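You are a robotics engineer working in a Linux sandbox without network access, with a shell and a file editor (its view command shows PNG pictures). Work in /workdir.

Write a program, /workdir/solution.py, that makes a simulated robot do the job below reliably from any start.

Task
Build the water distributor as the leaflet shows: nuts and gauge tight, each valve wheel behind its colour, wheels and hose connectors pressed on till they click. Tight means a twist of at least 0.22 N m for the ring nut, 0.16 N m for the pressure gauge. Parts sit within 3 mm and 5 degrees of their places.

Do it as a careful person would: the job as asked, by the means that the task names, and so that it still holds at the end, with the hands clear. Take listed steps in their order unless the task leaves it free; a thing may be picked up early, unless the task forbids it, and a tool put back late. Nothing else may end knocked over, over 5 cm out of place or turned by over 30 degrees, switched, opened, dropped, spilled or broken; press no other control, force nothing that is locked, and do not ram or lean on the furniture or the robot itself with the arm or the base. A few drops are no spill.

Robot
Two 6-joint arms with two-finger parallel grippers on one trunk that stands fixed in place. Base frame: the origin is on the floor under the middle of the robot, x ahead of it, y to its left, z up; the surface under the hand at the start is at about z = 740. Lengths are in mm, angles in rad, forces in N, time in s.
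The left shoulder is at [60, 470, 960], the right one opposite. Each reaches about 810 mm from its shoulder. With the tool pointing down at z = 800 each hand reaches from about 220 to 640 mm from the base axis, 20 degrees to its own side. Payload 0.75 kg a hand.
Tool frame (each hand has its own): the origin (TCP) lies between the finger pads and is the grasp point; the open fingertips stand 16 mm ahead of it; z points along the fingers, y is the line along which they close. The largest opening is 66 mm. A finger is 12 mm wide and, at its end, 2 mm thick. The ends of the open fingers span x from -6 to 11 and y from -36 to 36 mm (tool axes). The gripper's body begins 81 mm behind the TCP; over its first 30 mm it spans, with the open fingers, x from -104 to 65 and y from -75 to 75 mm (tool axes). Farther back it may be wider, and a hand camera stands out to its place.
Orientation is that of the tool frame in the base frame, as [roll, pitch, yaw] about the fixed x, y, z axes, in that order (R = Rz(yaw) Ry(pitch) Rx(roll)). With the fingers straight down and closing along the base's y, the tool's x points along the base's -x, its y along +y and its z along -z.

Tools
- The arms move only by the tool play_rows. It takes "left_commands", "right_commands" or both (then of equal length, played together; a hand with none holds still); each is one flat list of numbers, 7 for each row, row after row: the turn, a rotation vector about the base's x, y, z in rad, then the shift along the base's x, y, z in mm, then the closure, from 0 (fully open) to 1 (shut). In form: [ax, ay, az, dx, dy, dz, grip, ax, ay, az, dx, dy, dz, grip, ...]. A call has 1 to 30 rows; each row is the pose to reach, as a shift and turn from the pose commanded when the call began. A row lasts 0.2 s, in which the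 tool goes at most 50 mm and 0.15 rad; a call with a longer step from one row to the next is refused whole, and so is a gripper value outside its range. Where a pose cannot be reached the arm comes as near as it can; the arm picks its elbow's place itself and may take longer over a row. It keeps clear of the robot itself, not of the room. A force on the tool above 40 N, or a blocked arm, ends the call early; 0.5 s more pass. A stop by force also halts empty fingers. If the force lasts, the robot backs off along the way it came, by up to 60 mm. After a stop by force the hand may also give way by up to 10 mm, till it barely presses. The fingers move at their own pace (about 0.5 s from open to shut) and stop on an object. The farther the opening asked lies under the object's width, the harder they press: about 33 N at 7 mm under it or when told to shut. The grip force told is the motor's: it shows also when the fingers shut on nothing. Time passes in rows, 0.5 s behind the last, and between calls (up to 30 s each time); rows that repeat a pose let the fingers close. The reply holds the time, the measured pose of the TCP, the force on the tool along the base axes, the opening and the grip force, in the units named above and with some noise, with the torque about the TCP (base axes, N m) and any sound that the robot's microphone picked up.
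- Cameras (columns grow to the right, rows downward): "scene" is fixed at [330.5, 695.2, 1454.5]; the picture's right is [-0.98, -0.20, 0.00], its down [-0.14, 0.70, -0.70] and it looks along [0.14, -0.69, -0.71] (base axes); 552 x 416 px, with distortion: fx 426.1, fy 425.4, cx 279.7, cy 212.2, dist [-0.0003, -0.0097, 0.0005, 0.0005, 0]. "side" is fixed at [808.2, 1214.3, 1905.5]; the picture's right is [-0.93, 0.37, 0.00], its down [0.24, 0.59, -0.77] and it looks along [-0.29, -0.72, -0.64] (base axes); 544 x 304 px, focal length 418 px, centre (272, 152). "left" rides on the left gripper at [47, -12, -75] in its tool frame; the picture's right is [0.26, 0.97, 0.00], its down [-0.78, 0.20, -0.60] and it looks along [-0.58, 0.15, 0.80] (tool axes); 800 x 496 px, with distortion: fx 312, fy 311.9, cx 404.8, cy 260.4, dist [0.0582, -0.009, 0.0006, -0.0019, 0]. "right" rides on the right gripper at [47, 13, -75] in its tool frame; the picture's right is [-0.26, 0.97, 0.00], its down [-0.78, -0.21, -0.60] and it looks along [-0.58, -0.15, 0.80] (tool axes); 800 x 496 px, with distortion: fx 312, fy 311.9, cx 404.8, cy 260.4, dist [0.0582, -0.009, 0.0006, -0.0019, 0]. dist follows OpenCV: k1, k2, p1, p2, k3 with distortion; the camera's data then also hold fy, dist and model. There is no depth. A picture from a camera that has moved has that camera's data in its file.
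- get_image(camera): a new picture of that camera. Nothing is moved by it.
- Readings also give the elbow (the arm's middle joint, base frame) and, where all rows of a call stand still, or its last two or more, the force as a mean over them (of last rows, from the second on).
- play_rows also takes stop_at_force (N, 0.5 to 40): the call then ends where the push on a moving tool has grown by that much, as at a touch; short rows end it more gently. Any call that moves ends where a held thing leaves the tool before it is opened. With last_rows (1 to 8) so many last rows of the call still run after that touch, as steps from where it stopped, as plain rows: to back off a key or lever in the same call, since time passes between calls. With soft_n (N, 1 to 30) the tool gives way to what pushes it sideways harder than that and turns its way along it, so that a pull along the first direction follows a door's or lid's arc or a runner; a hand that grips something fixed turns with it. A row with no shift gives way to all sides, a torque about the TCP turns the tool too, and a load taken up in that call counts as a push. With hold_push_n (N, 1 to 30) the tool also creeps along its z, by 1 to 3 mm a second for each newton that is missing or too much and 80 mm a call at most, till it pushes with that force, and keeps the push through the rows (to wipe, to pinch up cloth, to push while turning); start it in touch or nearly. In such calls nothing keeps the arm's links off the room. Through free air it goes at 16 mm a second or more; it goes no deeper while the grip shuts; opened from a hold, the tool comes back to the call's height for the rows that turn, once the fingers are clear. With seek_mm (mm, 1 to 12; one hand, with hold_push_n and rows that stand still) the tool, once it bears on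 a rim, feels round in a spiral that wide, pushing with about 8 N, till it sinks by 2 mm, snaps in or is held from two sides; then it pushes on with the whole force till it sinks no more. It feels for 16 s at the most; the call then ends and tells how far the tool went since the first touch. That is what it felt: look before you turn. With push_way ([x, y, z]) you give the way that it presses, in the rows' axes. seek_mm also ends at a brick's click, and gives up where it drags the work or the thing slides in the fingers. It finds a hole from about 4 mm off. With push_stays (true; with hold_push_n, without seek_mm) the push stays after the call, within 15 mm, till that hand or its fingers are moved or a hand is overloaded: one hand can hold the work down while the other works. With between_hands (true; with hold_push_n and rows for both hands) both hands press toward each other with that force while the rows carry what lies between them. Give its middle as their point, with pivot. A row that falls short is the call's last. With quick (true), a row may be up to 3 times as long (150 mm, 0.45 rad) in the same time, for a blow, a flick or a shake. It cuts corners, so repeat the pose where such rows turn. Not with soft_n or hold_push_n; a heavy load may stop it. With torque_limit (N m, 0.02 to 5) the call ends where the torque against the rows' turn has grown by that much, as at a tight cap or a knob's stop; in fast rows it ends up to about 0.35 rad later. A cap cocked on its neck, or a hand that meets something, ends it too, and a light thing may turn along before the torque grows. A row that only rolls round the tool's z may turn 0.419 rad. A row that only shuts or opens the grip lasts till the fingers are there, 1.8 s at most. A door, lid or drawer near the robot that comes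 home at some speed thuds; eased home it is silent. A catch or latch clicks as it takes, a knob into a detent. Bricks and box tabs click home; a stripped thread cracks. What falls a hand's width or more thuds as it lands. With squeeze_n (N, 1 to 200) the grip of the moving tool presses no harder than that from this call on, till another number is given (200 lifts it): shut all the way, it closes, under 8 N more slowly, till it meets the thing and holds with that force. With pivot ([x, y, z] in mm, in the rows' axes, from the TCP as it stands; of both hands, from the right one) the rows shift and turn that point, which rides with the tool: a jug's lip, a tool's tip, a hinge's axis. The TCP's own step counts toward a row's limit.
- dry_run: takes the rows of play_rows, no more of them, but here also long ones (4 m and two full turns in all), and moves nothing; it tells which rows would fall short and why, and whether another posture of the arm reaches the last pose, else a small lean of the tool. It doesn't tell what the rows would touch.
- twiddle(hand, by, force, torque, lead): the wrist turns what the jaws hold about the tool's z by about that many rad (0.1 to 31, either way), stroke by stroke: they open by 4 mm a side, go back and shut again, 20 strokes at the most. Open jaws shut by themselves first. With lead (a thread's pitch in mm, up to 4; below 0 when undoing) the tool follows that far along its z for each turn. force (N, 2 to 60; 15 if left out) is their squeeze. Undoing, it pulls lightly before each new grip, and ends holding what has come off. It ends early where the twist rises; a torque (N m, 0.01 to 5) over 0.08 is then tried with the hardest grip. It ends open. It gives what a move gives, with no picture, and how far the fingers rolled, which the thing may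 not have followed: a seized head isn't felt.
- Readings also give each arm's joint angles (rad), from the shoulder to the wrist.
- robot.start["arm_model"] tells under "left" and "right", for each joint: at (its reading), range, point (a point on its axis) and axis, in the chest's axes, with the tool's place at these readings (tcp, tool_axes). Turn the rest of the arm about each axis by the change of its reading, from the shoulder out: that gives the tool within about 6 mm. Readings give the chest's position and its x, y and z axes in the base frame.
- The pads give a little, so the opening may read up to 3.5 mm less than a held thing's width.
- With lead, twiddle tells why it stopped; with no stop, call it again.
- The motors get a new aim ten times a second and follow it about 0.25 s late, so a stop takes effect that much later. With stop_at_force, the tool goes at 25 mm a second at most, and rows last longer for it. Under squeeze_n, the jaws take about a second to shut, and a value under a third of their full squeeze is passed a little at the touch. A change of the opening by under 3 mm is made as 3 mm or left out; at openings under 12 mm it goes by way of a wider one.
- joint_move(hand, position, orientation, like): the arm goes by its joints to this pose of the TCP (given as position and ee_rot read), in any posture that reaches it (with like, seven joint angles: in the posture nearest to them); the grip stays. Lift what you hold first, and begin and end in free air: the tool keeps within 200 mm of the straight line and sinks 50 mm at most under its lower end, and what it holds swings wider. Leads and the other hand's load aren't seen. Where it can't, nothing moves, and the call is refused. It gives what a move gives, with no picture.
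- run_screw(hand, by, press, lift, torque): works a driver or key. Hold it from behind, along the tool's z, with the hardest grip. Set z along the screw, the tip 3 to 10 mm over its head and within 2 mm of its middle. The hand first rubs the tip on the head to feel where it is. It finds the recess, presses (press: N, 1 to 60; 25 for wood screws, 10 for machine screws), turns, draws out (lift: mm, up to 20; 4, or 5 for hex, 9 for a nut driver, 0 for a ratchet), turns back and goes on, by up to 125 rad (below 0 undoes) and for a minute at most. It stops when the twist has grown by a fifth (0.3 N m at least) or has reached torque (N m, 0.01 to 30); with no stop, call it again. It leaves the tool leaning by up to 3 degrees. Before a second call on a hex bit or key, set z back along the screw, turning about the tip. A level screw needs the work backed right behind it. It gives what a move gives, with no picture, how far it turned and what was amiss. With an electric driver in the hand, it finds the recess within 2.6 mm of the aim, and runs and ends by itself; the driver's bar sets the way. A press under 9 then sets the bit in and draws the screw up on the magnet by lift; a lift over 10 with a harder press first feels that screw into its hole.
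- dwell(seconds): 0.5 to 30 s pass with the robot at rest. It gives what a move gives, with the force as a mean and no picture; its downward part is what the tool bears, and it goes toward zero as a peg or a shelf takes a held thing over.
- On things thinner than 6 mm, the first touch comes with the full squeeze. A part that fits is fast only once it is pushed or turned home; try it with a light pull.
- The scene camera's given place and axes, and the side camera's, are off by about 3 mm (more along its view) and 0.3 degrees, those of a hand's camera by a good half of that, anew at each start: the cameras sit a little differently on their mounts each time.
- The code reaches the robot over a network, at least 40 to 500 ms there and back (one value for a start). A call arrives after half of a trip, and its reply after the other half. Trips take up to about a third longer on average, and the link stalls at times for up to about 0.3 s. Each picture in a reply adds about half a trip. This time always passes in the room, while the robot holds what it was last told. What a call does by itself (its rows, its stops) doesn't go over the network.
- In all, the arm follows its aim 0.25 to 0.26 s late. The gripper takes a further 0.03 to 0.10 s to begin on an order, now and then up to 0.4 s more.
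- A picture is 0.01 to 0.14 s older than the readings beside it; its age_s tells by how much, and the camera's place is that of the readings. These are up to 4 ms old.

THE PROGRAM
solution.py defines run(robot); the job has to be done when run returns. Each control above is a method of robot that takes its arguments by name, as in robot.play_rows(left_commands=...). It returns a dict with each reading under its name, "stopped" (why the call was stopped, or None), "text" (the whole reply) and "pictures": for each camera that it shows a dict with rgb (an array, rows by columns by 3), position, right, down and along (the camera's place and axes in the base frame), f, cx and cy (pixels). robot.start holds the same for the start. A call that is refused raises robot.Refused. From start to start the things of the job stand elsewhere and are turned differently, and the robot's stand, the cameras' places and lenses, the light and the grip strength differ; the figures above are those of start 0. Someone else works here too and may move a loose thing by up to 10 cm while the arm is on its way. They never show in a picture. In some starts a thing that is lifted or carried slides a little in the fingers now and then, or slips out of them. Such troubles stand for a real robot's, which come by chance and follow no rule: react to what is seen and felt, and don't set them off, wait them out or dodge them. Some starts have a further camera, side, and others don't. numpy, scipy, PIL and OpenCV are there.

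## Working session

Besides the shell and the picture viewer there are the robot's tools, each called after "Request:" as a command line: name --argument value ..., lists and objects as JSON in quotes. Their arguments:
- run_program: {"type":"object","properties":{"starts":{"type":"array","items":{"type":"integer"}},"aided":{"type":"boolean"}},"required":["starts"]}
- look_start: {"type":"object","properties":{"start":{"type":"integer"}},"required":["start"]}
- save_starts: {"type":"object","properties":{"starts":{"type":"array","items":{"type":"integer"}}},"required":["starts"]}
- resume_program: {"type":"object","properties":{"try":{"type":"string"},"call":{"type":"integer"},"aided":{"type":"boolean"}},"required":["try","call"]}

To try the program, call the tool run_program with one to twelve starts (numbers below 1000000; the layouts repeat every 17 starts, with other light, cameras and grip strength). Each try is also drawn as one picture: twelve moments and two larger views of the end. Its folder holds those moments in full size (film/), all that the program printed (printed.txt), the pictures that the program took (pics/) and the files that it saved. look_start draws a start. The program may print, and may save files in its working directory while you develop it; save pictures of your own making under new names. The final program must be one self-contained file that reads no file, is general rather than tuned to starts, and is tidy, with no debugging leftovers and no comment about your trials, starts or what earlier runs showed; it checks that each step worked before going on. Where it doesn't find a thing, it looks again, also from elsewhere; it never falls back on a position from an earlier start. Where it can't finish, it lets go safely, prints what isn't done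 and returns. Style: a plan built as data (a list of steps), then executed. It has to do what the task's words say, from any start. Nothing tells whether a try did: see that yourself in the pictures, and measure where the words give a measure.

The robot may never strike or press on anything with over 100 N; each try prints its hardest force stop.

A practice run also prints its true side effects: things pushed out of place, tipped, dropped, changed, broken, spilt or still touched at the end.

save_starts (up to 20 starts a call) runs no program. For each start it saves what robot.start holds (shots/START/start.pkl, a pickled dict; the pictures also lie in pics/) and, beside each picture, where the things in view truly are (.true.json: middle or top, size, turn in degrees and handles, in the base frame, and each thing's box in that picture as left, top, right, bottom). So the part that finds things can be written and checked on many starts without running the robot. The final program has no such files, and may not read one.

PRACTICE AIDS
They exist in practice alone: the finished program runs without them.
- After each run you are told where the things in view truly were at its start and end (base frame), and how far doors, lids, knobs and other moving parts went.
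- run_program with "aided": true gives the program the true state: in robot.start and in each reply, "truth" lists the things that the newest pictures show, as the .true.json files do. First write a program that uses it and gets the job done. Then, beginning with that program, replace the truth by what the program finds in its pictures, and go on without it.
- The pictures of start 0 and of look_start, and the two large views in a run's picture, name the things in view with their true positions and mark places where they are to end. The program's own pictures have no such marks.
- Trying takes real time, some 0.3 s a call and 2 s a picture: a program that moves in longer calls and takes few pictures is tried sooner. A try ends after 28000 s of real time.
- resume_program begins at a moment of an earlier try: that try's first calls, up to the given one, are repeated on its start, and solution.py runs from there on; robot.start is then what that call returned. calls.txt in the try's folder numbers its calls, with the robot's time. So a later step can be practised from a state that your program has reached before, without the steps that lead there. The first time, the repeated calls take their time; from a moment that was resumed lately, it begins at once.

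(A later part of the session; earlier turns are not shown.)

```bash
cd /workdir && cat src/40_room.py src/45_route.py src/50_bench.py
```

```text
# ---------------------------------------------------------------- room to move

CELL = 2.0
CORNER = np.array([130.0, -720.0])
CELLS = (390, 720)
RINGS = (0, 1, 2, 3, 5, 8)


def skin(corners, gap):
    """Points about `gap` apart on the surface of the convex hull of some corners."""
    points = []
    for a, b, c in corners[ConvexHull(corners).simplices]:
        n = int(max(norm(b - a), norm(c - a), norm(c - b)) / gap * 2) + 1
        points += [a + (i * (b - a) + j * (c - a)) / n for i in range(n + 1) for j in range(n + 1 - i)]
    points = np.vstack([corners, points])
    return points[np.union1d(np.unique(np.floor(points / gap), axis=0, return_index=True)[1], np.arange(len(corners)))]


def box(x, y, z):
    return np.array(list(itertools.product(x, y, z)), float)


FINGER = np.vstack([skin(BLADE, 8), skin(KNUCKLE, 10), skin(box((-3, 8), (0, 2.5), (4, 16)), 4)])
BODY = np.vstack([skin(box((-40, 20), (-77, 77), (-115, -72)), 14), skin(box((35, 65), (-34, 34), (-105, -78)), 10),
                  skin(box((-120, -60), (-27, 27), (-148, -88)), 16), skin(box((-45, 45), (-45, 45), (-235, -115)), 32)])


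@functools.cache
def hand_points(*widths):
    """Points on the hand, in the tool's frame, with the fingers at these openings."""
    return np.vstack([BODY] + [(FINGER + [0, width / 2, 0]) * [1, side, 1] for width in widths for side in (1, -1)])


def cell_of(points):
    return tuple(np.clip(np.round((points[..., k] - CORNER[k]) / CELL).astype(int), 0, CELLS[k] - 1) for k in (0, 1))


def cell_places(rows, columns, z):
    return np.stack(np.broadcast_arrays(CORNER[0] + CELL * rows, CORNER[1] + CELL * columns, z), -1)


def footprint(thing):
    """The cells that a thing covers, and its height there."""
    key = thing.p.tobytes() + thing.R.tobytes()
    if thing.notes.get("footprint", [None])[0] != key:
        middles, sizes = np.array([thing.at(s.middle) for s in thing.solids]), np.array([[s.size] for s in thing.solids])
        low, high = cell_of((middles - sizes).min(0)), cell_of((middles + sizes).max(0))
        rows, columns = np.mgrid[low[0]:high[0] + 1, low[1]:high[1] + 1].reshape(2, -1)
        sky = thing.middle + [0.01, 0.01, 3e4]
        rays = unit(cell_places(rows, columns, TABLE) - sky)
        far, _, index = cast([thing], sky, rays)
        met = index == 0
        thing.notes["footprint"] = key, (rows[met], columns[met]), sky[2] + far[met] * rays[met, 2]
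    return thing.notes["footprint"][1:]


class Relief:
    """Height map of some things, which tells how much room points have. What stands right at the place `bare` is left out."""

    def __init__(self, things, bare=None):
        height = np.zeros(CELLS, np.float32)
        for thing in things:
            cells, tops = footprint(thing)
            height[cells] = np.maximum(height[cells], tops)
        if bare is not None:
            cv2.circle(height, [int(i) for i in cell_of(bare)[::-1]], 8, 0, -1)
        self.rings = np.stack([cv2.dilate(height, cv2.getStructuringElement(cv2.MORPH_ELLIPSE, (2 * r + 1,) * 2)) for r in RINGS], -1)

    def open(self):
        return CELL * cv2.distanceTransform(np.uint8(self.rings[..., 0] == 0), cv2.DIST_L2, 5)

    def open_at(self, points):
        """How far places on the table are from the nearest thing."""
        return self.open[cell_of(points)]

    def room(self, points):
        """Distance of points from the things, up to 16 mm."""
        above = np.maximum(points[..., 2:].astype(np.float32) - self.rings[cell_of(points)], 0)
        return np.minimum(np.hypot(above, CELL * np.float32([0, 0.7, 1.5, 2.5, 4, 6.5])).min(-1), 16)

    def clearance(self, p, R, points):
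        """For each pose: the least room of these points of the tool. The fingertips may come close to the table."""
        floor, margin = TABLE - 20 * (points[:, 2] > -15), 3 * (points[:, 2] < -70)
        least = [np.zeros(0)]
        for i in range(0, len(p), 100):
            places = p[i:i + 100, None] + points @ R[i:i + 100].transpose(0, 2, 1)
            places[..., 2] -= margin
            least.append(np.minimum(self.room(places), places[..., 2] - floor).min(1))
        return np.concatenate(least)


# ---------------------------------------------------------------- ways to grip and to pass a part on

PAD = np.array([2.6, 0.0, 9.0])
TIP = box((-3, 8), (0,), (16,))
LEANS = np.arange(-60.0, 61, 4)
HEADINGS = np.arange(0.0, 360, 15)
HOVER = 50.0
GAP = 14.0
HOP = 2.5
NO_WAY = 60.0
GRIPS = {"insert": (29, 13.5), "nut": (10.5, 35), "gauge": (21, 41), "connector": (19, 31),
         **{f"{name} wheel": (10.5, 33) for name in COLOURS}}
STANCE = np.dtype([("arm", int), ("point", float, 3), ("opening", float), ("heading", float), ("lean", float), ("cant", float), ("slant", float),
                   ("sweep", float), ("rest", int), ("relay", bool), ("cost", float), ("total", float)])


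def grip_height(kind, slant):
    """Where along its axis the pads take a part. Slanting fingers keep clear of an insert's collar, on its one side or the other."""
    slant = np.abs(slant) * (kind == "insert")
    return np.select([slant > 100, slant > 62], [4, 33], GRIPS[kind][0])


def grip_pose(way, point=None):
    """The tool's pose with its pads at the way's point or another, or just so much higher that its open tips clear the table."""
    R = tool(way["heading"], way["lean"], way["cant"])
    p = (way["point"] if point is None else point) - R @ PAD
    tips = (R[..., 2, :] @ TIP.T).min(-1) - np.abs(R[..., 2, 1]) * way["opening"] / 2
    p[..., 2] = np.maximum(p[..., 2], TABLE + 2 - tips)
    return p, R


def stances(arms, point, width, relief, headings=HEADINGS, cant=0, gap=GAP):
    """For each arm, heading and lean: what it costs to have the fingers around a point. Poses of mishaps cost more."""
    found = np.zeros((len(arms), len(headings), len(LEANS)), STANCE)
    found["point"], found["opening"], found["rest"], found["cost"] = point, width + gap, -1, np.inf
    found["heading"], found["lean"], found["slant"], found["cant"] = headings[:, None], LEANS, LEANS, cant
    p, R = grip_pose(found[0])
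    raised = (p + R @ PAD - point)[..., 2]
    for k, arm in enumerate(arms):
        strain = np.maximum(arm.strain(p, R), arm.strain(p + HOVER * Z, R))
        ok = (strain < 0.93) & (raised < 4)
        room = relief.clearance(p[ok], R[ok], hand_points(width, width + gap))
        found["arm"][k] = k
        found["cost"][k][ok] = np.where(room > 3, 2 * strain[ok] ** 2 + (7 / np.maximum(room, 3)) ** 2, np.inf)
        for place, axes in arm.mishaps:
            found["cost"][k] += (norm((place - point)[:2]) < 25) * (1 + 2 * np.exp(-4 * ((R - axes) ** 2).sum((-1, -2))))
    found["cost"] += (LEANS / 55) ** 2 + (cant / 16) ** 2
    return found


def usable(found):
    found = found[np.isfinite(found["cost"])]
    found["total"] = found["cost"]
    return found


def grasps(arms, part, relief):
    """The ways to take a part where it rests. Their slant is the tool's lean against the part's own axis.

    A lying part may be taken a little askew or from one side, for the pads turn it as they shut.
    """
    tilt, foot = angle(part.axis, Z), np.degrees(np.arctan2(-part.axis[1], -part.axis[0]))
    if not 20 < tilt < 160:
        found = stances(arms, part.at(GRIPS[part.kind][0] * Z), GRIPS[part.kind][1], relief)
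        found["slant"] -= 180 * round(tilt / 180)
        return usable(found)
    ways = []
    for height, cant, askew in itertools.product(np.unique(grip_height(part.kind, LEANS + tilt)), range(-22, 23, 11), range(-40, 41, 20)):
        found = stances(arms, part.at(height * Z), GRIPS[part.kind][1], relief, foot + askew + np.array([0, 180]), cant, GAP + abs(askew) / 2)
        found["slant"] -= [[tilt], [-tilt]]
        found["cost"] += (askew / 12) ** 2
        ways.append(usable(found[grip_height(part.kind, found["slant"]) == height]))
    return np.concatenate(ways)


def rests(arms, kind, spots, tilt, relief, first=0):
    """The ways to set a part down at these spots, or to take it from there. Those that share a resting pose share a number."""
    found = [np.zeros(0, STANCE)]
    for number, spot in enumerate(spots):
        ways = stances(arms, np.r_[spot[:2], resting(kind, spot, tilt).at(GRIPS[kind][0] * Z)[2]], GRIPS[kind][1], relief)
        ways["cost"] += 10 / max(relief.open_at(spot) - 20, 1)
        for sign in (1, -1) if tilt else (1,):
            ways["slant"] = LEANS - sign * tilt
            ways["rest"] = first + 360 * number + (HEADINGS[:, None] + 90 - 90 * sign) % 360 * bool(tilt)
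            found.append(usable(ways))
    return np.concatenate(found)


def strokes(arms, point, width, relief):
    """The ways to turn a part clockwise, each with the sweep that suits it."""
    found = stances(arms, point, width, relief, np.arange(360.0, 0, -5))
    single = found["cost"].copy()
    total = single.copy()
    found["cost"] = np.inf
    for n in range(1, 29):
        total += np.roll(single, -n, 1)
        cost = 0.6 * total / (n + 1) + 0.4 * (single + np.roll(single, -n, 1)) + 160 / (5 * n)
        better = (cost < found["cost"]) & (n >= 6)
        found["cost"][better], found["sweep"][better] = cost[better], 5 * n
    return usable(found)


def onward(places, arm, slant):
    """What each place costs from here on, for a part that this arm holds at this slant. The table takes it a little askew."""
    off = np.abs((places["slant"] - slant + 180) % 360 - 180)
    fits = off <= np.where(places["rest"] < 0, 2.6, 8.6)
    return np.where((places["arm"] == arm) & (fits | (places["rest"] >= 0)), places["total"] + off ** 2 / 32 + NO_WAY * ~fits, np.inf)


def worth(ways, places):
    """What each way to take a part costs, with the best of the places that it leads to."""
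    keys, index = np.unique(np.c_[ways["arm"], ways["slant"]], axis=0, return_inverse=True)
    return ways["cost"] + np.array([onward(places, *key).min(initial=np.inf) for key in keys])[index.ravel()]


def relays(ends, stops):
    """The ends and the stops on the table, each with the cost of the best way from there to an end."""
    stops["relay"], stops["total"] = True, np.inf
    for _ in range(3):
        best = np.full(stops["rest"].max(initial=0) + 1, np.inf)
        np.minimum.at(best, stops["rest"], worth(stops, np.r_[ends, stops]))
        stops["total"] = stops["cost"] + HOP + best[stops["rest"]]
    return np.r_[ends, stops]
# ---------------------------------------------------------------- looking and travelling

PARK = (270, 420, 960, 0, 0)
SURVEY = [(240, 260, 930, -10, 15), (490, 200, 950, -30, 35), (470, 160, 960, -50, 35), (480, 410, 910, -100, -20),
          (460, 430, 950, -110, -10), (480, 330, 960, -60, -10), (490, 20, 940, -90, 30), (390, 60, 980, -140, -25),
          (360, 220, 960, -80, -35), (340, 210, 960, -120, -40), (290, 290, 1000, -100, -35), (440, -20, 980, -10, 30),
          (430, 60, 920, 40, -15), (440, 260, 960, 10, -25), (490, 380, 890, 90, -40)]
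STOCK = {"insert": 4, "nut": 4, "gauge": 1, "connector": 4, **{f"{name} wheel": 1 for name in COLOURS}}


def station(arm, x, y, z, heading, lean):
    """A pose that is given for the left arm, mirrored for the right one."""
    side = np.sign(arm.shoulder[1])
    return np.array([x, side * y, z]), tool(side * heading, lean)


class Bench:
    """The two arms and what is known of the table."""

    def __init__(self, robot):
        state = dict(robot.start)
        self.arms = [Arm(robot, side, state) for side in ("left", "right")]
        self.base, self.leaflet, self.rack = None, None, None
        self.loose, self.seated = [], {}
        self.top = np.zeros(GRID.shape[:2], np.uint8)
        self.free = self.top > 0
        self.surveys = 0

    def things(self, *without):
        everything = [self.base, self.leaflet, self.rack, *self.seated.values(), *self.loose]
        return [thing for thing in everything if thing and thing not in without]

    def look(self, arm):
        return View(arm, arm.call("get_image", camera=arm.side)["pictures"][arm.side])

    def travel(self, arm, p, R, alone=True):
        """Go through free air by the joints, no higher than the things on the way call for."""
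        for other in self.arms:
            if alone and other is not arm:
                self.park(other)
        arm.parked, arm.trim = False, np.zeros(6)
        if not arm.anchored:
            arm.anchor()
        relief = Relief(self.things(arm.hold and arm.hold.part))
        points = np.vstack([hand_points(round(arm.width))] + ([arm.hold.points()] if arm.hold else []))
        start, goal, here = arm.motors(), arm.angles(p, R), arm.pose()[0]
        ways = []
        for lift in np.arange(0, 0.5, 0.04)[:, None] * [0, -1, 0, 0, 0, 0]:
            way = arm.arc(start + lift, goal + lift, goal) if lift.any() else arm.arc(goal)
            places, axes = (np.array(part) for part in zip(arm.pose(), *way))
            aside = np.minimum(*(np.linalg.norm((places - end)[:, :2], axis=1) for end in (here, p)))
            room = relief.clearance(places - np.minimum(aside / 3, 12)[:, None] * Z, axes, points)
            ways.append(((room - np.minimum(min(room[0], room[-1]) - 3 + aside / 3, 12)).min(), way))
            if ways[-1][0] >= 0:
                break
        lack, way = max(ways, key=lambda w: w[0])
        if lack < -7:
            raise Trouble("there is no free way for the hand")
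        reply = arm.play(way, rest=2)
        arm.anchored &= norm(arm.pose()[0] - p) < 7
        if norm(arm.pose()[0] - p) > 20:
            raise Trouble(f"the hand did not arrive ({reply['stopped']})")

    def park(self, arm):
        if not arm.parked:
            self.travel(arm, *station(arm, *PARK), alone=False)
            arm.parked = True

    def survey(self):
        """Pictures of the whole table with both hands, from other places each time."""
        shift = self.surveys and np.r_[20 * np.cos(2.4 * self.surveys) - 10, 45 * np.sin(2.4 * self.surveys), 0, 0, 0]
        self.surveys += 1
        views = []
        for arm, order in zip(self.arms, (1, -1)):
            arm.fingers(OPENING)
            for place in SURVEY[::order]:
                pose = station(arm, *np.add(place, shift))
                if arm.strain(*pose) < 1:
                    self.travel(arm, *pose)
                    views.append(self.look(arm))
        return views

    def set_up(self):
        """Calibrate the arms on the scene, find the things, and take the table as the level."""
        views = []
        for _ in range(3):
            views = views[-15:] + self.survey()
            points = calibrate(self.arms, views)
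            if points is None:
                continue
            for arm in self.arms:
                arm.tint = table_tint([view for view in views if view.arm is arm])
            self.leaflet = find_leaflet(points, views)
            self.base = self.leaflet and find_distributor(views, [self.leaflet])
            if self.base:
                break
        else:
            raise Trouble("the distributor and the leaflet were not found")
        parts = find_parts(views, self.things(), rise=3)[0]
        self.level(np.array([self.base.p] + [part.p for part in parts if part.axis[2] > 0.99 and part.notes["edges"] > 0.8]), views)
        self.look_round(views)

    def level(self, feet, views):
        """Tilt and shift the frame so that these points, and the things that stand there, are level at the table's height."""
        middle, weight = feet.mean(0), np.ones(len(feet))
        A = np.c_[feet[:, :2] - middle[:2], weight]
        for _ in range(5):
            slope = np.linalg.solve(A.T * weight @ A + np.diag([2e3, 2e3, 0]), A.T * weight @ feet[:, 2])
            weight = 1 / (1 + ((A @ slope - feet[:, 2]) / 0.7) ** 2)
        tilt = align([-slope[0], -slope[1], 1], Z)
        shift = np.r_[middle[:2], TABLE] - tilt @ np.r_[middle[:2], slope[2]]
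        for arm in self.arms:
            arm.stand = shift, tilt
        for view in views:
            view.locate()
        for thing in self.things():
            thing.p, thing.R = tilt @ thing.p + shift, tilt @ thing.R

    def move_base(self, p, R):
        """Note a new pose of the distributor, with all that sits on it."""
        spin, origin = turn(turn_of(R @ self.base.R.T)), self.base.p
        for thing in [self.base, *self.seated.values()]:
            thing.p, thing.R = p + spin @ (thing.p - origin), spin @ thing.R

    def whole(self):
        """The distributor as one thing with the parts that are done, and the things besides."""
        done = {step: part for step, part in self.seated.items() if part.done}
        solids = self.base.solids + [Lathe(part.solids[0].profile, step.seat) for step, part in done.items()]
        whole = Thing("distributor", np.r_[self.base.p[:2], TABLE], align(self.base.axis, Z) @ self.base.R, solids)
        return whole, self.things(self.base, *done.values())

    def follow_base(self, view):
        """Follow small shifts of the distributor, as far as a view from nearby shows it."""
        whole, others = self.whole()
        p, R, match = locate(whole, view, others, 8, np.arange(-3, 3.1, 0.3))
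        if match is not None and match < 0.27:
            raise Trouble("the distributor is not where it was")
        self.move_base(p, R)

    def evidence(self, step, view):
        """By how much a view shows a step's part on its seat better than it shows what the part would cover."""
        part, (whole, others) = self.seated[step], self.whole()
        part.p, part.R = self.base.at(step.seat), np.eye(3)
        points, tangents = some_edges(view, whole, [thing for thing in others if thing is not part], count=9999)
        covered = cast([part], view.C, unit(points - view.C))[0] < np.linalg.norm(points - view.C, axis=1) - 2
        shifts = np.moveaxis(np.mgrid[-1.5:1.6:0.5, -1.5:1.6:0.5, -1:min(step.lip - 1, 14)], 0, -1)
        there = edge_match(view, *some_edges(view, part, self.things(part)), shifts).max()
        bare = edge_match(view, points[covered], tangents[covered], shifts[:, :, :3]).max()
        return there and there - (bare or 0.3)

    def take_stock(self, views):
        """Find all things anew in the views of a survey."""
        whole = self.whole()[0]
        if find_by_section(whole, views, [self.leaflet], 33, [GREEN, BRASS]) < 0.6:
            raise Trouble("the distributor is not seen")
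        self.loose = []
        self.move_base(whole.p, whole.R)
        for step, part in list(self.seated.items()):
            if not part.done and sum(self.evidence(step, view) for view in best_views(views, part.middle, self.things(part), 5)) <= 0:
                del self.seated[step]
        self.rack = find_rack(views, self.things(self.rack)) or self.rack
        found, self.free = find_parts(views, self.things())
        for part in sorted(found, key=lambda part: -part.notes["edges"]):
            known = sum(thing.kind == part.kind for thing in self.things())
            if part.notes["edges"] > (0.8 if known >= STOCK[part.kind] else 0.6):
                self.loose.append(part)
        sure = [thing.p for thing in self.loose if thing.notes["edges"] > 0.8] + [self.base.at(x * X) for x in (-170, 170)]
        cells = np.round((np.array(sure) - GRID[0, 0])[:, 1::-1] / STEP).astype(np.int32)
        cv2.fillConvexPoly(self.top, cv2.convexHull(np.vstack([cells, np.argwhere(self.top)[:, ::-1].astype(np.int32)])), 1)

    def look_round(self, views):
        """Take stock from a survey; if something is missing, look again from elsewhere."""
        self.take_stock(views)
        if not self.rack or any(sum(thing.kind == kind for thing in self.things()) < count for kind, count in STOCK.items()):
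            self.take_stock(views + self.survey())

    def spots(self, relief, count=12):
        """Free places on the table that the arms reach well; first those that both reach."""
        points = GRID[self.free & (self.top > 0)]
        reach = np.sort([np.linalg.norm((points - arm.shoulder)[:, :2], axis=1) for arm in self.arms], 0)
        room = relief.open_at(points)
        rating = np.minimum(room, 60) - np.maximum(reach[1] - 560, 0) / 5
        rating[(room < 30) | (reach[0] > 630)] = -np.inf
        chosen = []
        while len(chosen) < count and np.isfinite(rating.max(initial=-np.inf)):
            chosen.append(points[rating.argmax()])
            rating[np.linalg.norm(points - chosen[-1], axis=1) < 45 + 6 * len(chosen)] = -np.inf
        return chosen
```

```bash
cd /workdir && cat src/60_hands.py src/65_drag.py src/80_plan.py
```

```text
# ---------------------------------------------------------------- taking, carrying and setting down


class Hold:
    """A part between the pads, which centre and square it: its place and axes in the tool's frame."""

    def __init__(self, arm, part, height):
        self.arm, self.part, self.height = arm, part, height
        self.note(*arm.pose())
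        pinch = self.pinch * [1, 0, 1]
        self.R = align(self.R[:, 2], self.R[:, 2] * [1, 0, 1]) @ self.R
        self.p += pinch - self.pinch

    def note(self, p, R):
        self.p, self.R = R.T @ (self.part.p - p), R.T @ self.part.R

    def where(self):
        p, R = self.arm.pose()
        self.part.p, self.part.R = p + R @ self.p, R @ self.R
        return self.part.p

    @property
    def pinch(self):
        return self.p + self.height * self.R[:, 2]

    @property
    def slant(self):
        return float(np.degrees(np.arctan2(-self.R[0, 2], -self.R[2, 2])))

    @property
    def lost(self):
        return self.arm.width < GRIPS[self.part.kind][1] / 3

    def check(self):
        """Where the part's foot is, if it is still held."""
        if self.lost:
            raise Trouble(f"the {self.part.kind} slipped out")
        return self.where()

    def points(self):
        solid, around = self.part.solids[0], rad(np.arange(0, 360, 45))[:, None]
        return np.stack(np.broadcast_arrays(solid.r * np.cos(around), solid.r * np.sin(around), solid.z), -1).reshape(-1, 3) @ self.R.T + self.p

    def upright(self, origin, heading):
        """The tool's pose that holds the part upright with its foot at a point."""
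        R = tool(heading, self.slant)
        R = align(R @ self.R[:, 2], Z) @ R
        return origin - R @ self.p, R


def in_fingers(part, height, view, others):
    """A held part as a view shows it, for it may have swung and slid between the pads; None if it does not show."""
    across = view.tool[:, 1]
    swings, *slides = np.arange(-24, 25, 1.5), np.arange(-10, 7.1, 0.5), np.arange(-6, 6.1, 0.5), np.arange(-1.5, 1.6, 0.5)
    ways = np.array([part.axis, np.cross(across, part.axis), across])
    shifts = np.stack(np.meshgrid(*slides, indexing="ij"), -1) @ ways

    def swung(swing):
        R = turn(rad(swing) * across) @ part.R
        return Thing(part.kind, part.p + height * (part.axis - R[:, 2]), R)

    match = np.array([edge_match(view, *some_edges(view, swung(swing), others, 250), shifts) for swing in swings])
    (swing, *shift), best = summit(match, (swings, *slides), (1.5, 1, 1, 1))
    seen = swung(swing)
    seen.p = seen.p + shift @ ways
    return seen if best > 0.2 else None


class Hands(Bench):
    """Moves parts about."""

    def hover(self, way, alone=True):
        """Bring the open hand over the place of a grip, and look."""
        arm = self.arms[way["arm"]]
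        p, R = grip_pose(way)
        if arm.width < OPENING - 3:
            arm.fingers(OPENING)
        self.travel(arm, p + (HOVER - max(way["lean"], 0) / 4) * Z, R, alone)
        return arm, self.look(arm)

    def lower(self, arm, p, R):
        """Go straight down to a pose, slowing. Tells whether the hand got there."""
        height = arm.pose()[0][2] - p[2]
        arm.play([(p + share * height * Z, R) for share in (1, 0.9, 0.7, 0.45, 0.25, 0.12, 0.05, 0.02, 0)])
        if norm(arm.pose()[0] - p) < (7 if arm.read("ft_force")[2] > 7 else 13):
            arm.settle(p, R)
        return norm(arm.pose()[0] - p) < 4.5

    def descend(self, arm, p, R):
        if not self.lower(arm, p, R):
            raise Trouble("the hand met something on its way down")

    def rise(self, arm, height=HOVER - 5):
        p, R = arm.pose()
        arm.play([(p + share * height * Z, R) for share in (0.05, 0.15, 0.35, 0.6, 0.85, 1)])

    def pinch(self, arm, width):
        """Shut the fingers. Tells whether they hold something of this width; if not, they open again."""
        arm.fingers(0)
        if abs(arm.width - width) < 3:
            return True
        arm.fingers(max(arm.width, width) + GAP)
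        return False

    def let_go(self, arm):
        """Take the load off the fingers, then open them."""
        arm.play([arm.pose()])
        arm.fingers(arm.width + GAP)
        arm.hold = None

    def pick(self, part, way):
        """Take a part, after a close look. Returns the arm, or None if the part turns out to rest the other way up."""
        others, height, lying = self.things(part), grip_height(part.kind, way["slant"]), abs(part.axis[2]) < 0.9
        for _ in range(3):
            arm, view = self.hover(way)
            p, R, match = locate(part, view, others, 10, np.arange(-15, 16, 1.5) if lying else np.zeros(1))
            if match and not lying and 180 in TILTS[part.kind]:
                flipped = resting(part.kind, np.r_[part.middle[:2], part.lowest], 180 * (part.axis[2] > 0))
                flipped.p, _, rival = locate(flipped, view, others, 10, np.zeros(1))
                if rival and rival > max(match + 0.04 + 0.05 * part.axis[2], 0.2):
                    part.p, part.R = flipped.p, flipped.R
                    return None
            if not match or match < 0.16:
                raise Trouble(f"the {part.kind} is not where it was")
            way["heading"] += np.degrees(turn_of(R @ part.R.T)[2])
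            part.p, part.R = p, R
            arm.fingers(way["opening"])
            self.descend(arm, *grip_pose(way, part.at(height * Z)))
            arm.hold = Hold(arm, part, height) if self.pinch(arm, GRIPS[part.kind][1]) else None
            self.rise(arm)
            if arm.hold:
                return arm
        raise Trouble(f"the fingers do not get hold of the {part.kind}")

    def measure(self, arm):
        """See how the part sits in the fingers now. Returns the view, or None if that cannot be made out."""
        hold, view = arm.hold, self.look(arm)
        hold.check()
        seen = in_fingers(hold.part, hold.height, view, self.things(hold.part))
        if seen:
            hold.part.p, hold.part.R = seen.p, seen.R
            hold.note(view.p, view.tool)
        return seen and view

    def sight_seat(self, view):
        if not view:
            raise Trouble("the part is not seen in the fingers")
        self.follow_base(view)

    def carry(self, arm, places):
        """Take the held part to the best of these places. On the table it is set down; over a seat it stays in the hand."""
        hold = arm.hold
        for _ in range(3):
            hold.check()
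            slant = hold.slant
            cost = onward(places, self.arms.index(arm), slant)
            if not np.isfinite(cost.min(initial=np.inf)):
                raise Trouble(f"the {hold.part.kind} sits askew in the fingers")
            place = places[cost.argmin()]
            R = tool(place["heading"], slant if place["rest"] < 0 else place["lean"])
            self.travel(arm, place["point"] + (HOVER - 5) * Z - R @ hold.pinch, R)
            view = self.measure(arm)
            if abs(hold.slant - slant) < 5:
                break
        if place["rest"] >= 0:
            self.set_down(arm, place["point"], R)
        else:
            self.sight_seat(view)
        return place

    def set_down(self, arm, point, R):
        hold, part = arm.hold, arm.hold.part
        lowest = (np.r_[hold.points(), TIP + Z] @ R[2]).min()
        if not self.lower(arm, np.r_[(point - R @ hold.pinch)[:2], TABLE + 0.3 - lowest], R) and arm.read("ft_force")[2] < 5:
            raise Trouble("the hand does not get down to the table")
        hold.where()
        self.let_go(arm)
        tilt = min(TILTS[part.kind], key=lambda tilt: abs(tilt - angle(part.axis, Z)))
        rest = resting(part.kind, np.r_[(part.middle if tilt else part.p)[:2], TABLE], tilt, np.degrees(np.arctan2(part.axis[1], part.axis[0])))
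        part.p, part.R = rest.p, rest.R
        self.rise(arm)

    def choose(self, parts, places):
        """The cheapest part to take to these places: its cost, the part, and the grip."""
        best = np.inf, None, None
        for part in parts:
            ways = grasps(self.arms, part, Relief(self.things(part)))
            cost = worth(ways, places) if len(ways) else [np.inf]
            if min(cost) < best[0]:
                best = min(cost), part, ways[np.argmin(cost)]
        return best

    def route(self, parts, ends):
        """The part to take, the grip, and the places to take it to: the ends, and stops on the table where no one grip serves."""
        kind, relief = parts[0].kind, Relief(self.things())
        places, stops = ends, np.zeros(0, STANCE)
        cost, part, way = self.choose(parts, places)
        for hops, tilt in enumerate(TILTS[kind][:2], 1):
            if cost > ends["cost"].min() + 1 + hops * (HOP + 3):
                stops = np.r_[stops, rests(self.arms, kind, self.spots(relief), tilt, relief, stops["rest"].max(initial=0) + 1)]
                places = relays(ends, stops)
                cost, part, way = self.choose(parts, places)
        if cost > NO_WAY:
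            raise Trouble(f"no grip takes the {kind} to its place")
        return part, way, places

    def fetch(self, parts, ends):
        """Bring one of these parts to one of these ends. Returns the arm and its stance."""
        if not parts or not len(ends):
            raise Trouble("its place is out of reach" if parts else "the part is not seen")
        for _ in range(7):
            part, way, places = self.route(parts, ends)
            arm, parts = self.pick(part, way), [part]
            if arm:
                place = self.carry(arm, places)
                if not place["relay"]:
                    return arm, place
        raise Trouble(f"the {part.kind} does not get to its place")

    def rest_places(self, kind, relief):
        """The ways to set a part down on a free place, standing rather than otherwise."""
        places = np.concatenate([rests(self.arms, kind, self.spots(relief), tilt, relief) for tilt in TILTS[kind][:3]])
        places["total"] += 3 * (places["slant"] != places["lean"])
        return places
# ---------------------------------------------------------------- drawing the distributor within reach

EASY_REACH = 650.0
FULL_REACH = 670.0
OUTLINE = np.stack(np.broadcast_arrays(*np.meshgrid(np.linspace(-179, 177, 41), np.linspace(-62, 62, 14)), 0), -1).reshape(-1, 3)


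class Mover(Hands):
    """Moves the distributor, where the hands could not turn its nuts."""

    def farthest(self, p, R):
        """How far the worst thread would be from the nearer shoulder."""
        threads = p + np.array(SOCKETS + [STUD]) @ R.T
        return np.min([np.linalg.norm((threads - arm.shoulder)[:, :2], axis=1) for arm in self.arms], 0).max()

    def barred_grips(self, kind):
        """For each part of a kind that only the distributor keeps from being gripped: the grips that it would have."""
        barred = []
        for part in self.loose:
            if part.kind == kind and not len(grasps(self.arms, part, Relief(self.things(part)))):
                ways = grasps(self.arms, part, Relief(self.things(part, self.base, *self.seated.values())))
                barred += [np.sort(ways, order="cost")[:12]] * bool(len(ways))
        return barred

    def better_place(self, barred):
        """A pose for the distributor that is near, within reach and clear of these grips, and the loose parts on the way there."""
        base, own = self.base, Relief([self.base, *self.seated.values()])
        fixed = Relief([thing for thing in (self.leaflet, self.rack) if thing])
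        middles = np.array([part.middle for part in self.loose]).reshape(-1, 3) * [1, 1, 0] + (TABLE + 4) * Z
        grips = [(*grip_pose(ways), hand_points(ways["opening"].max())) for ways in barred]
        choices = []
        for dx, dy, yaw in itertools.product(range(-96, 37, 6), range(-48, 49, 8), range(-12, 13, 3)):
            spin = turn(rad(yaw) * Z)
            p, R = base.p + [dx, dy, 0], spin @ base.R
            if fixed.open_at(p + OUTLINE @ R.T).min() > 12:
                local = np.abs((middles - p) @ R)[:, :2] - [179, 62]
                blocked = np.linalg.norm(np.maximum(local, 0), axis=1) < 27
                cost = max(self.farthest(p, R) - EASY_REACH, 0) + np.hypot(dx, dy) / 4 + abs(yaw) / 2 + 5 * blocked.sum()
                for places, axes, points in grips:
                    cost += (14 - min(own.clearance(base.p + (places - p) @ spin, spin.T @ axes, points).max(), 14)) ** 2 / 2
                choices.append((cost, p, R, list(itertools.compress(self.loose, blocked))))
        return min(choices, key=lambda choice: choice[0], default=(0, base.p, base.R, []))[1:]

    def drag(self, p, R):
        """Hold the outer nipples, and draw them along in turn till the distributor has this pose."""
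        holds = []
        for arm in self.arms:
            k = min((0, 3), key=lambda k: norm(self.base.at(NIPPLES[k]) - arm.shoulder))
            start, end = self.base.at(NIPPLES[k] - 9 * Z), p + R @ (NIPPLES[k] - 9 * Z)
            ways = stances([arm], start, 15, Relief(self.things(), start))
            ways["arm"] = self.arms.index(arm)
            ways["cost"] += 3 * arm.strain(*grip_pose(ways, end)) ** 4
            ways["cost"] += 2 * np.abs(tool(ways["heading"])[..., 0] @ unit(end - start))
            way = ways.ravel()[ways["cost"].argmin()]
            if not np.isfinite(way["cost"]):
                raise Trouble("the distributor cannot be gripped")
            self.follow_base(self.hover(way, alone=not holds)[1])
            start = self.base.at(NIPPLES[k] - 9 * Z)
            arm.fingers(15 + GAP)
            self.descend(arm, *grip_pose(way, start))
            if not self.pinch(arm, 15):
                raise Trouble("the fingers miss the nipple")
            holds.append((arm, *arm.pose(), start, end - start, np.zeros(3)))
        count = int(max(norm(hold[4]) for hold in holds) / 6) + 1
        for share in np.minimum(np.arange(1, count + 5) / count, 1):
            for arm, at, axes, _, shift, pull in holds:
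                arm.play([(at + share * shift, axes)], force=pull)
                pull += 0.3 * (at + share * shift - arm.pose()[0]) * [1, 1, 0]
                pull *= min(1, 13 / max(norm(pull), 1))
            if min(arm.width for arm in self.arms) < 10:
                break
        before = np.array([hold[3] for hold in holds])
        after = before + [(arm.pose()[0] - at) * [1, 1, 0] for arm, at, *_ in holds]
        for arm in self.arms:
            arm.play([arm.pose()])
        for arm in self.arms:
            self.let_go(arm)
            self.rise(arm)
            arm.fingers(OPENING)
        spin = align(before[1] - before[0], after[1] - after[0])
        self.move_base(after.mean(0) + spin @ (self.base.p - before.mean(0)), spin @ self.base.R)
        for view in [self.look(arm) for arm in self.arms] * 2:
            self.follow_base(view)

    def make_room(self, kind):
        """Move the distributor if its threads are too far away, or if it bars the way to a part of this kind."""
        barred, far = self.barred_grips(kind), self.farthest(self.base.p, self.base.R)
        if barred or far > FULL_REACH and kind in ("insert", "nut", "gauge"):
            p, R, blocking = self.better_place(barred)
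            if self.farthest(p, R) < far - 8 or barred and np.abs(p - self.base.p + OUTLINE @ (R - self.base.R).T).max() > 5:
                for part in blocking:
                    self.fetch([part], self.rest_places(part.kind, Relief(self.things() + [Thing("distributor", p, R, self.base.solids)])))
                self.drag(p, R)
# ---------------------------------------------------------------- the plan


def plan(tags):
    """The leaflet's steps, in its order."""
    return [
        *(Step("insert", f"insert {k + 1}", socket - 15 * Z, lip=15, play=0.9, sinks=2.8) for k, socket in enumerate(SOCKETS)),
        *(Step("nut", f"ring nut {k + 1}", socket - 10 * Z, lip=25.5, play=0.9, sinks=17, pitch=2.0, twist=0.22) for k, socket in enumerate(SOCKETS)),
        Step("gauge", "pressure gauge", STUD - 8 * Z, lip=9.5, play=1.0, sinks=3.2, pitch=1.5, twist=0.16),
        *(Step(f"{tag} wheel", f"{tag} wheel", socket + 16.5 * Z, lip=10.5, play=1.6, sinks=4.5, clicks=True) for tag, socket in zip(tags, SOCKETS)),
        *(Step("connector", f"hose connector {k + 1}", nipple - 21.5 * Z, lip=21.5, play=1.8, sinks=5, clicks=True) for k, nipple in enumerate(NIPPLES)),
    ]


def run(robot):
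    builder, steps = Builder(robot), plan(COLOURS)
    try:
        builder.set_up()
        steps = plan(builder.base.notes["tags"])
        for step in steps:
            builder.achieve(step, robot.Refused)
    except (Trouble, robot.Refused) as trouble:
        print(f"Stopped: {trouble}")
    try:
        builder.clear_hands()
        for arm in builder.arms:
            builder.park(arm)
    except (Trouble, robot.Refused) as trouble:
        print(f"The hands are not clear: {trouble}")
    left = [step.name for step in steps if not (step in builder.seated and builder.seated[step].done)]
    print(f"Not done: {', '.join(left)}." if left else "The distributor is built.")
```

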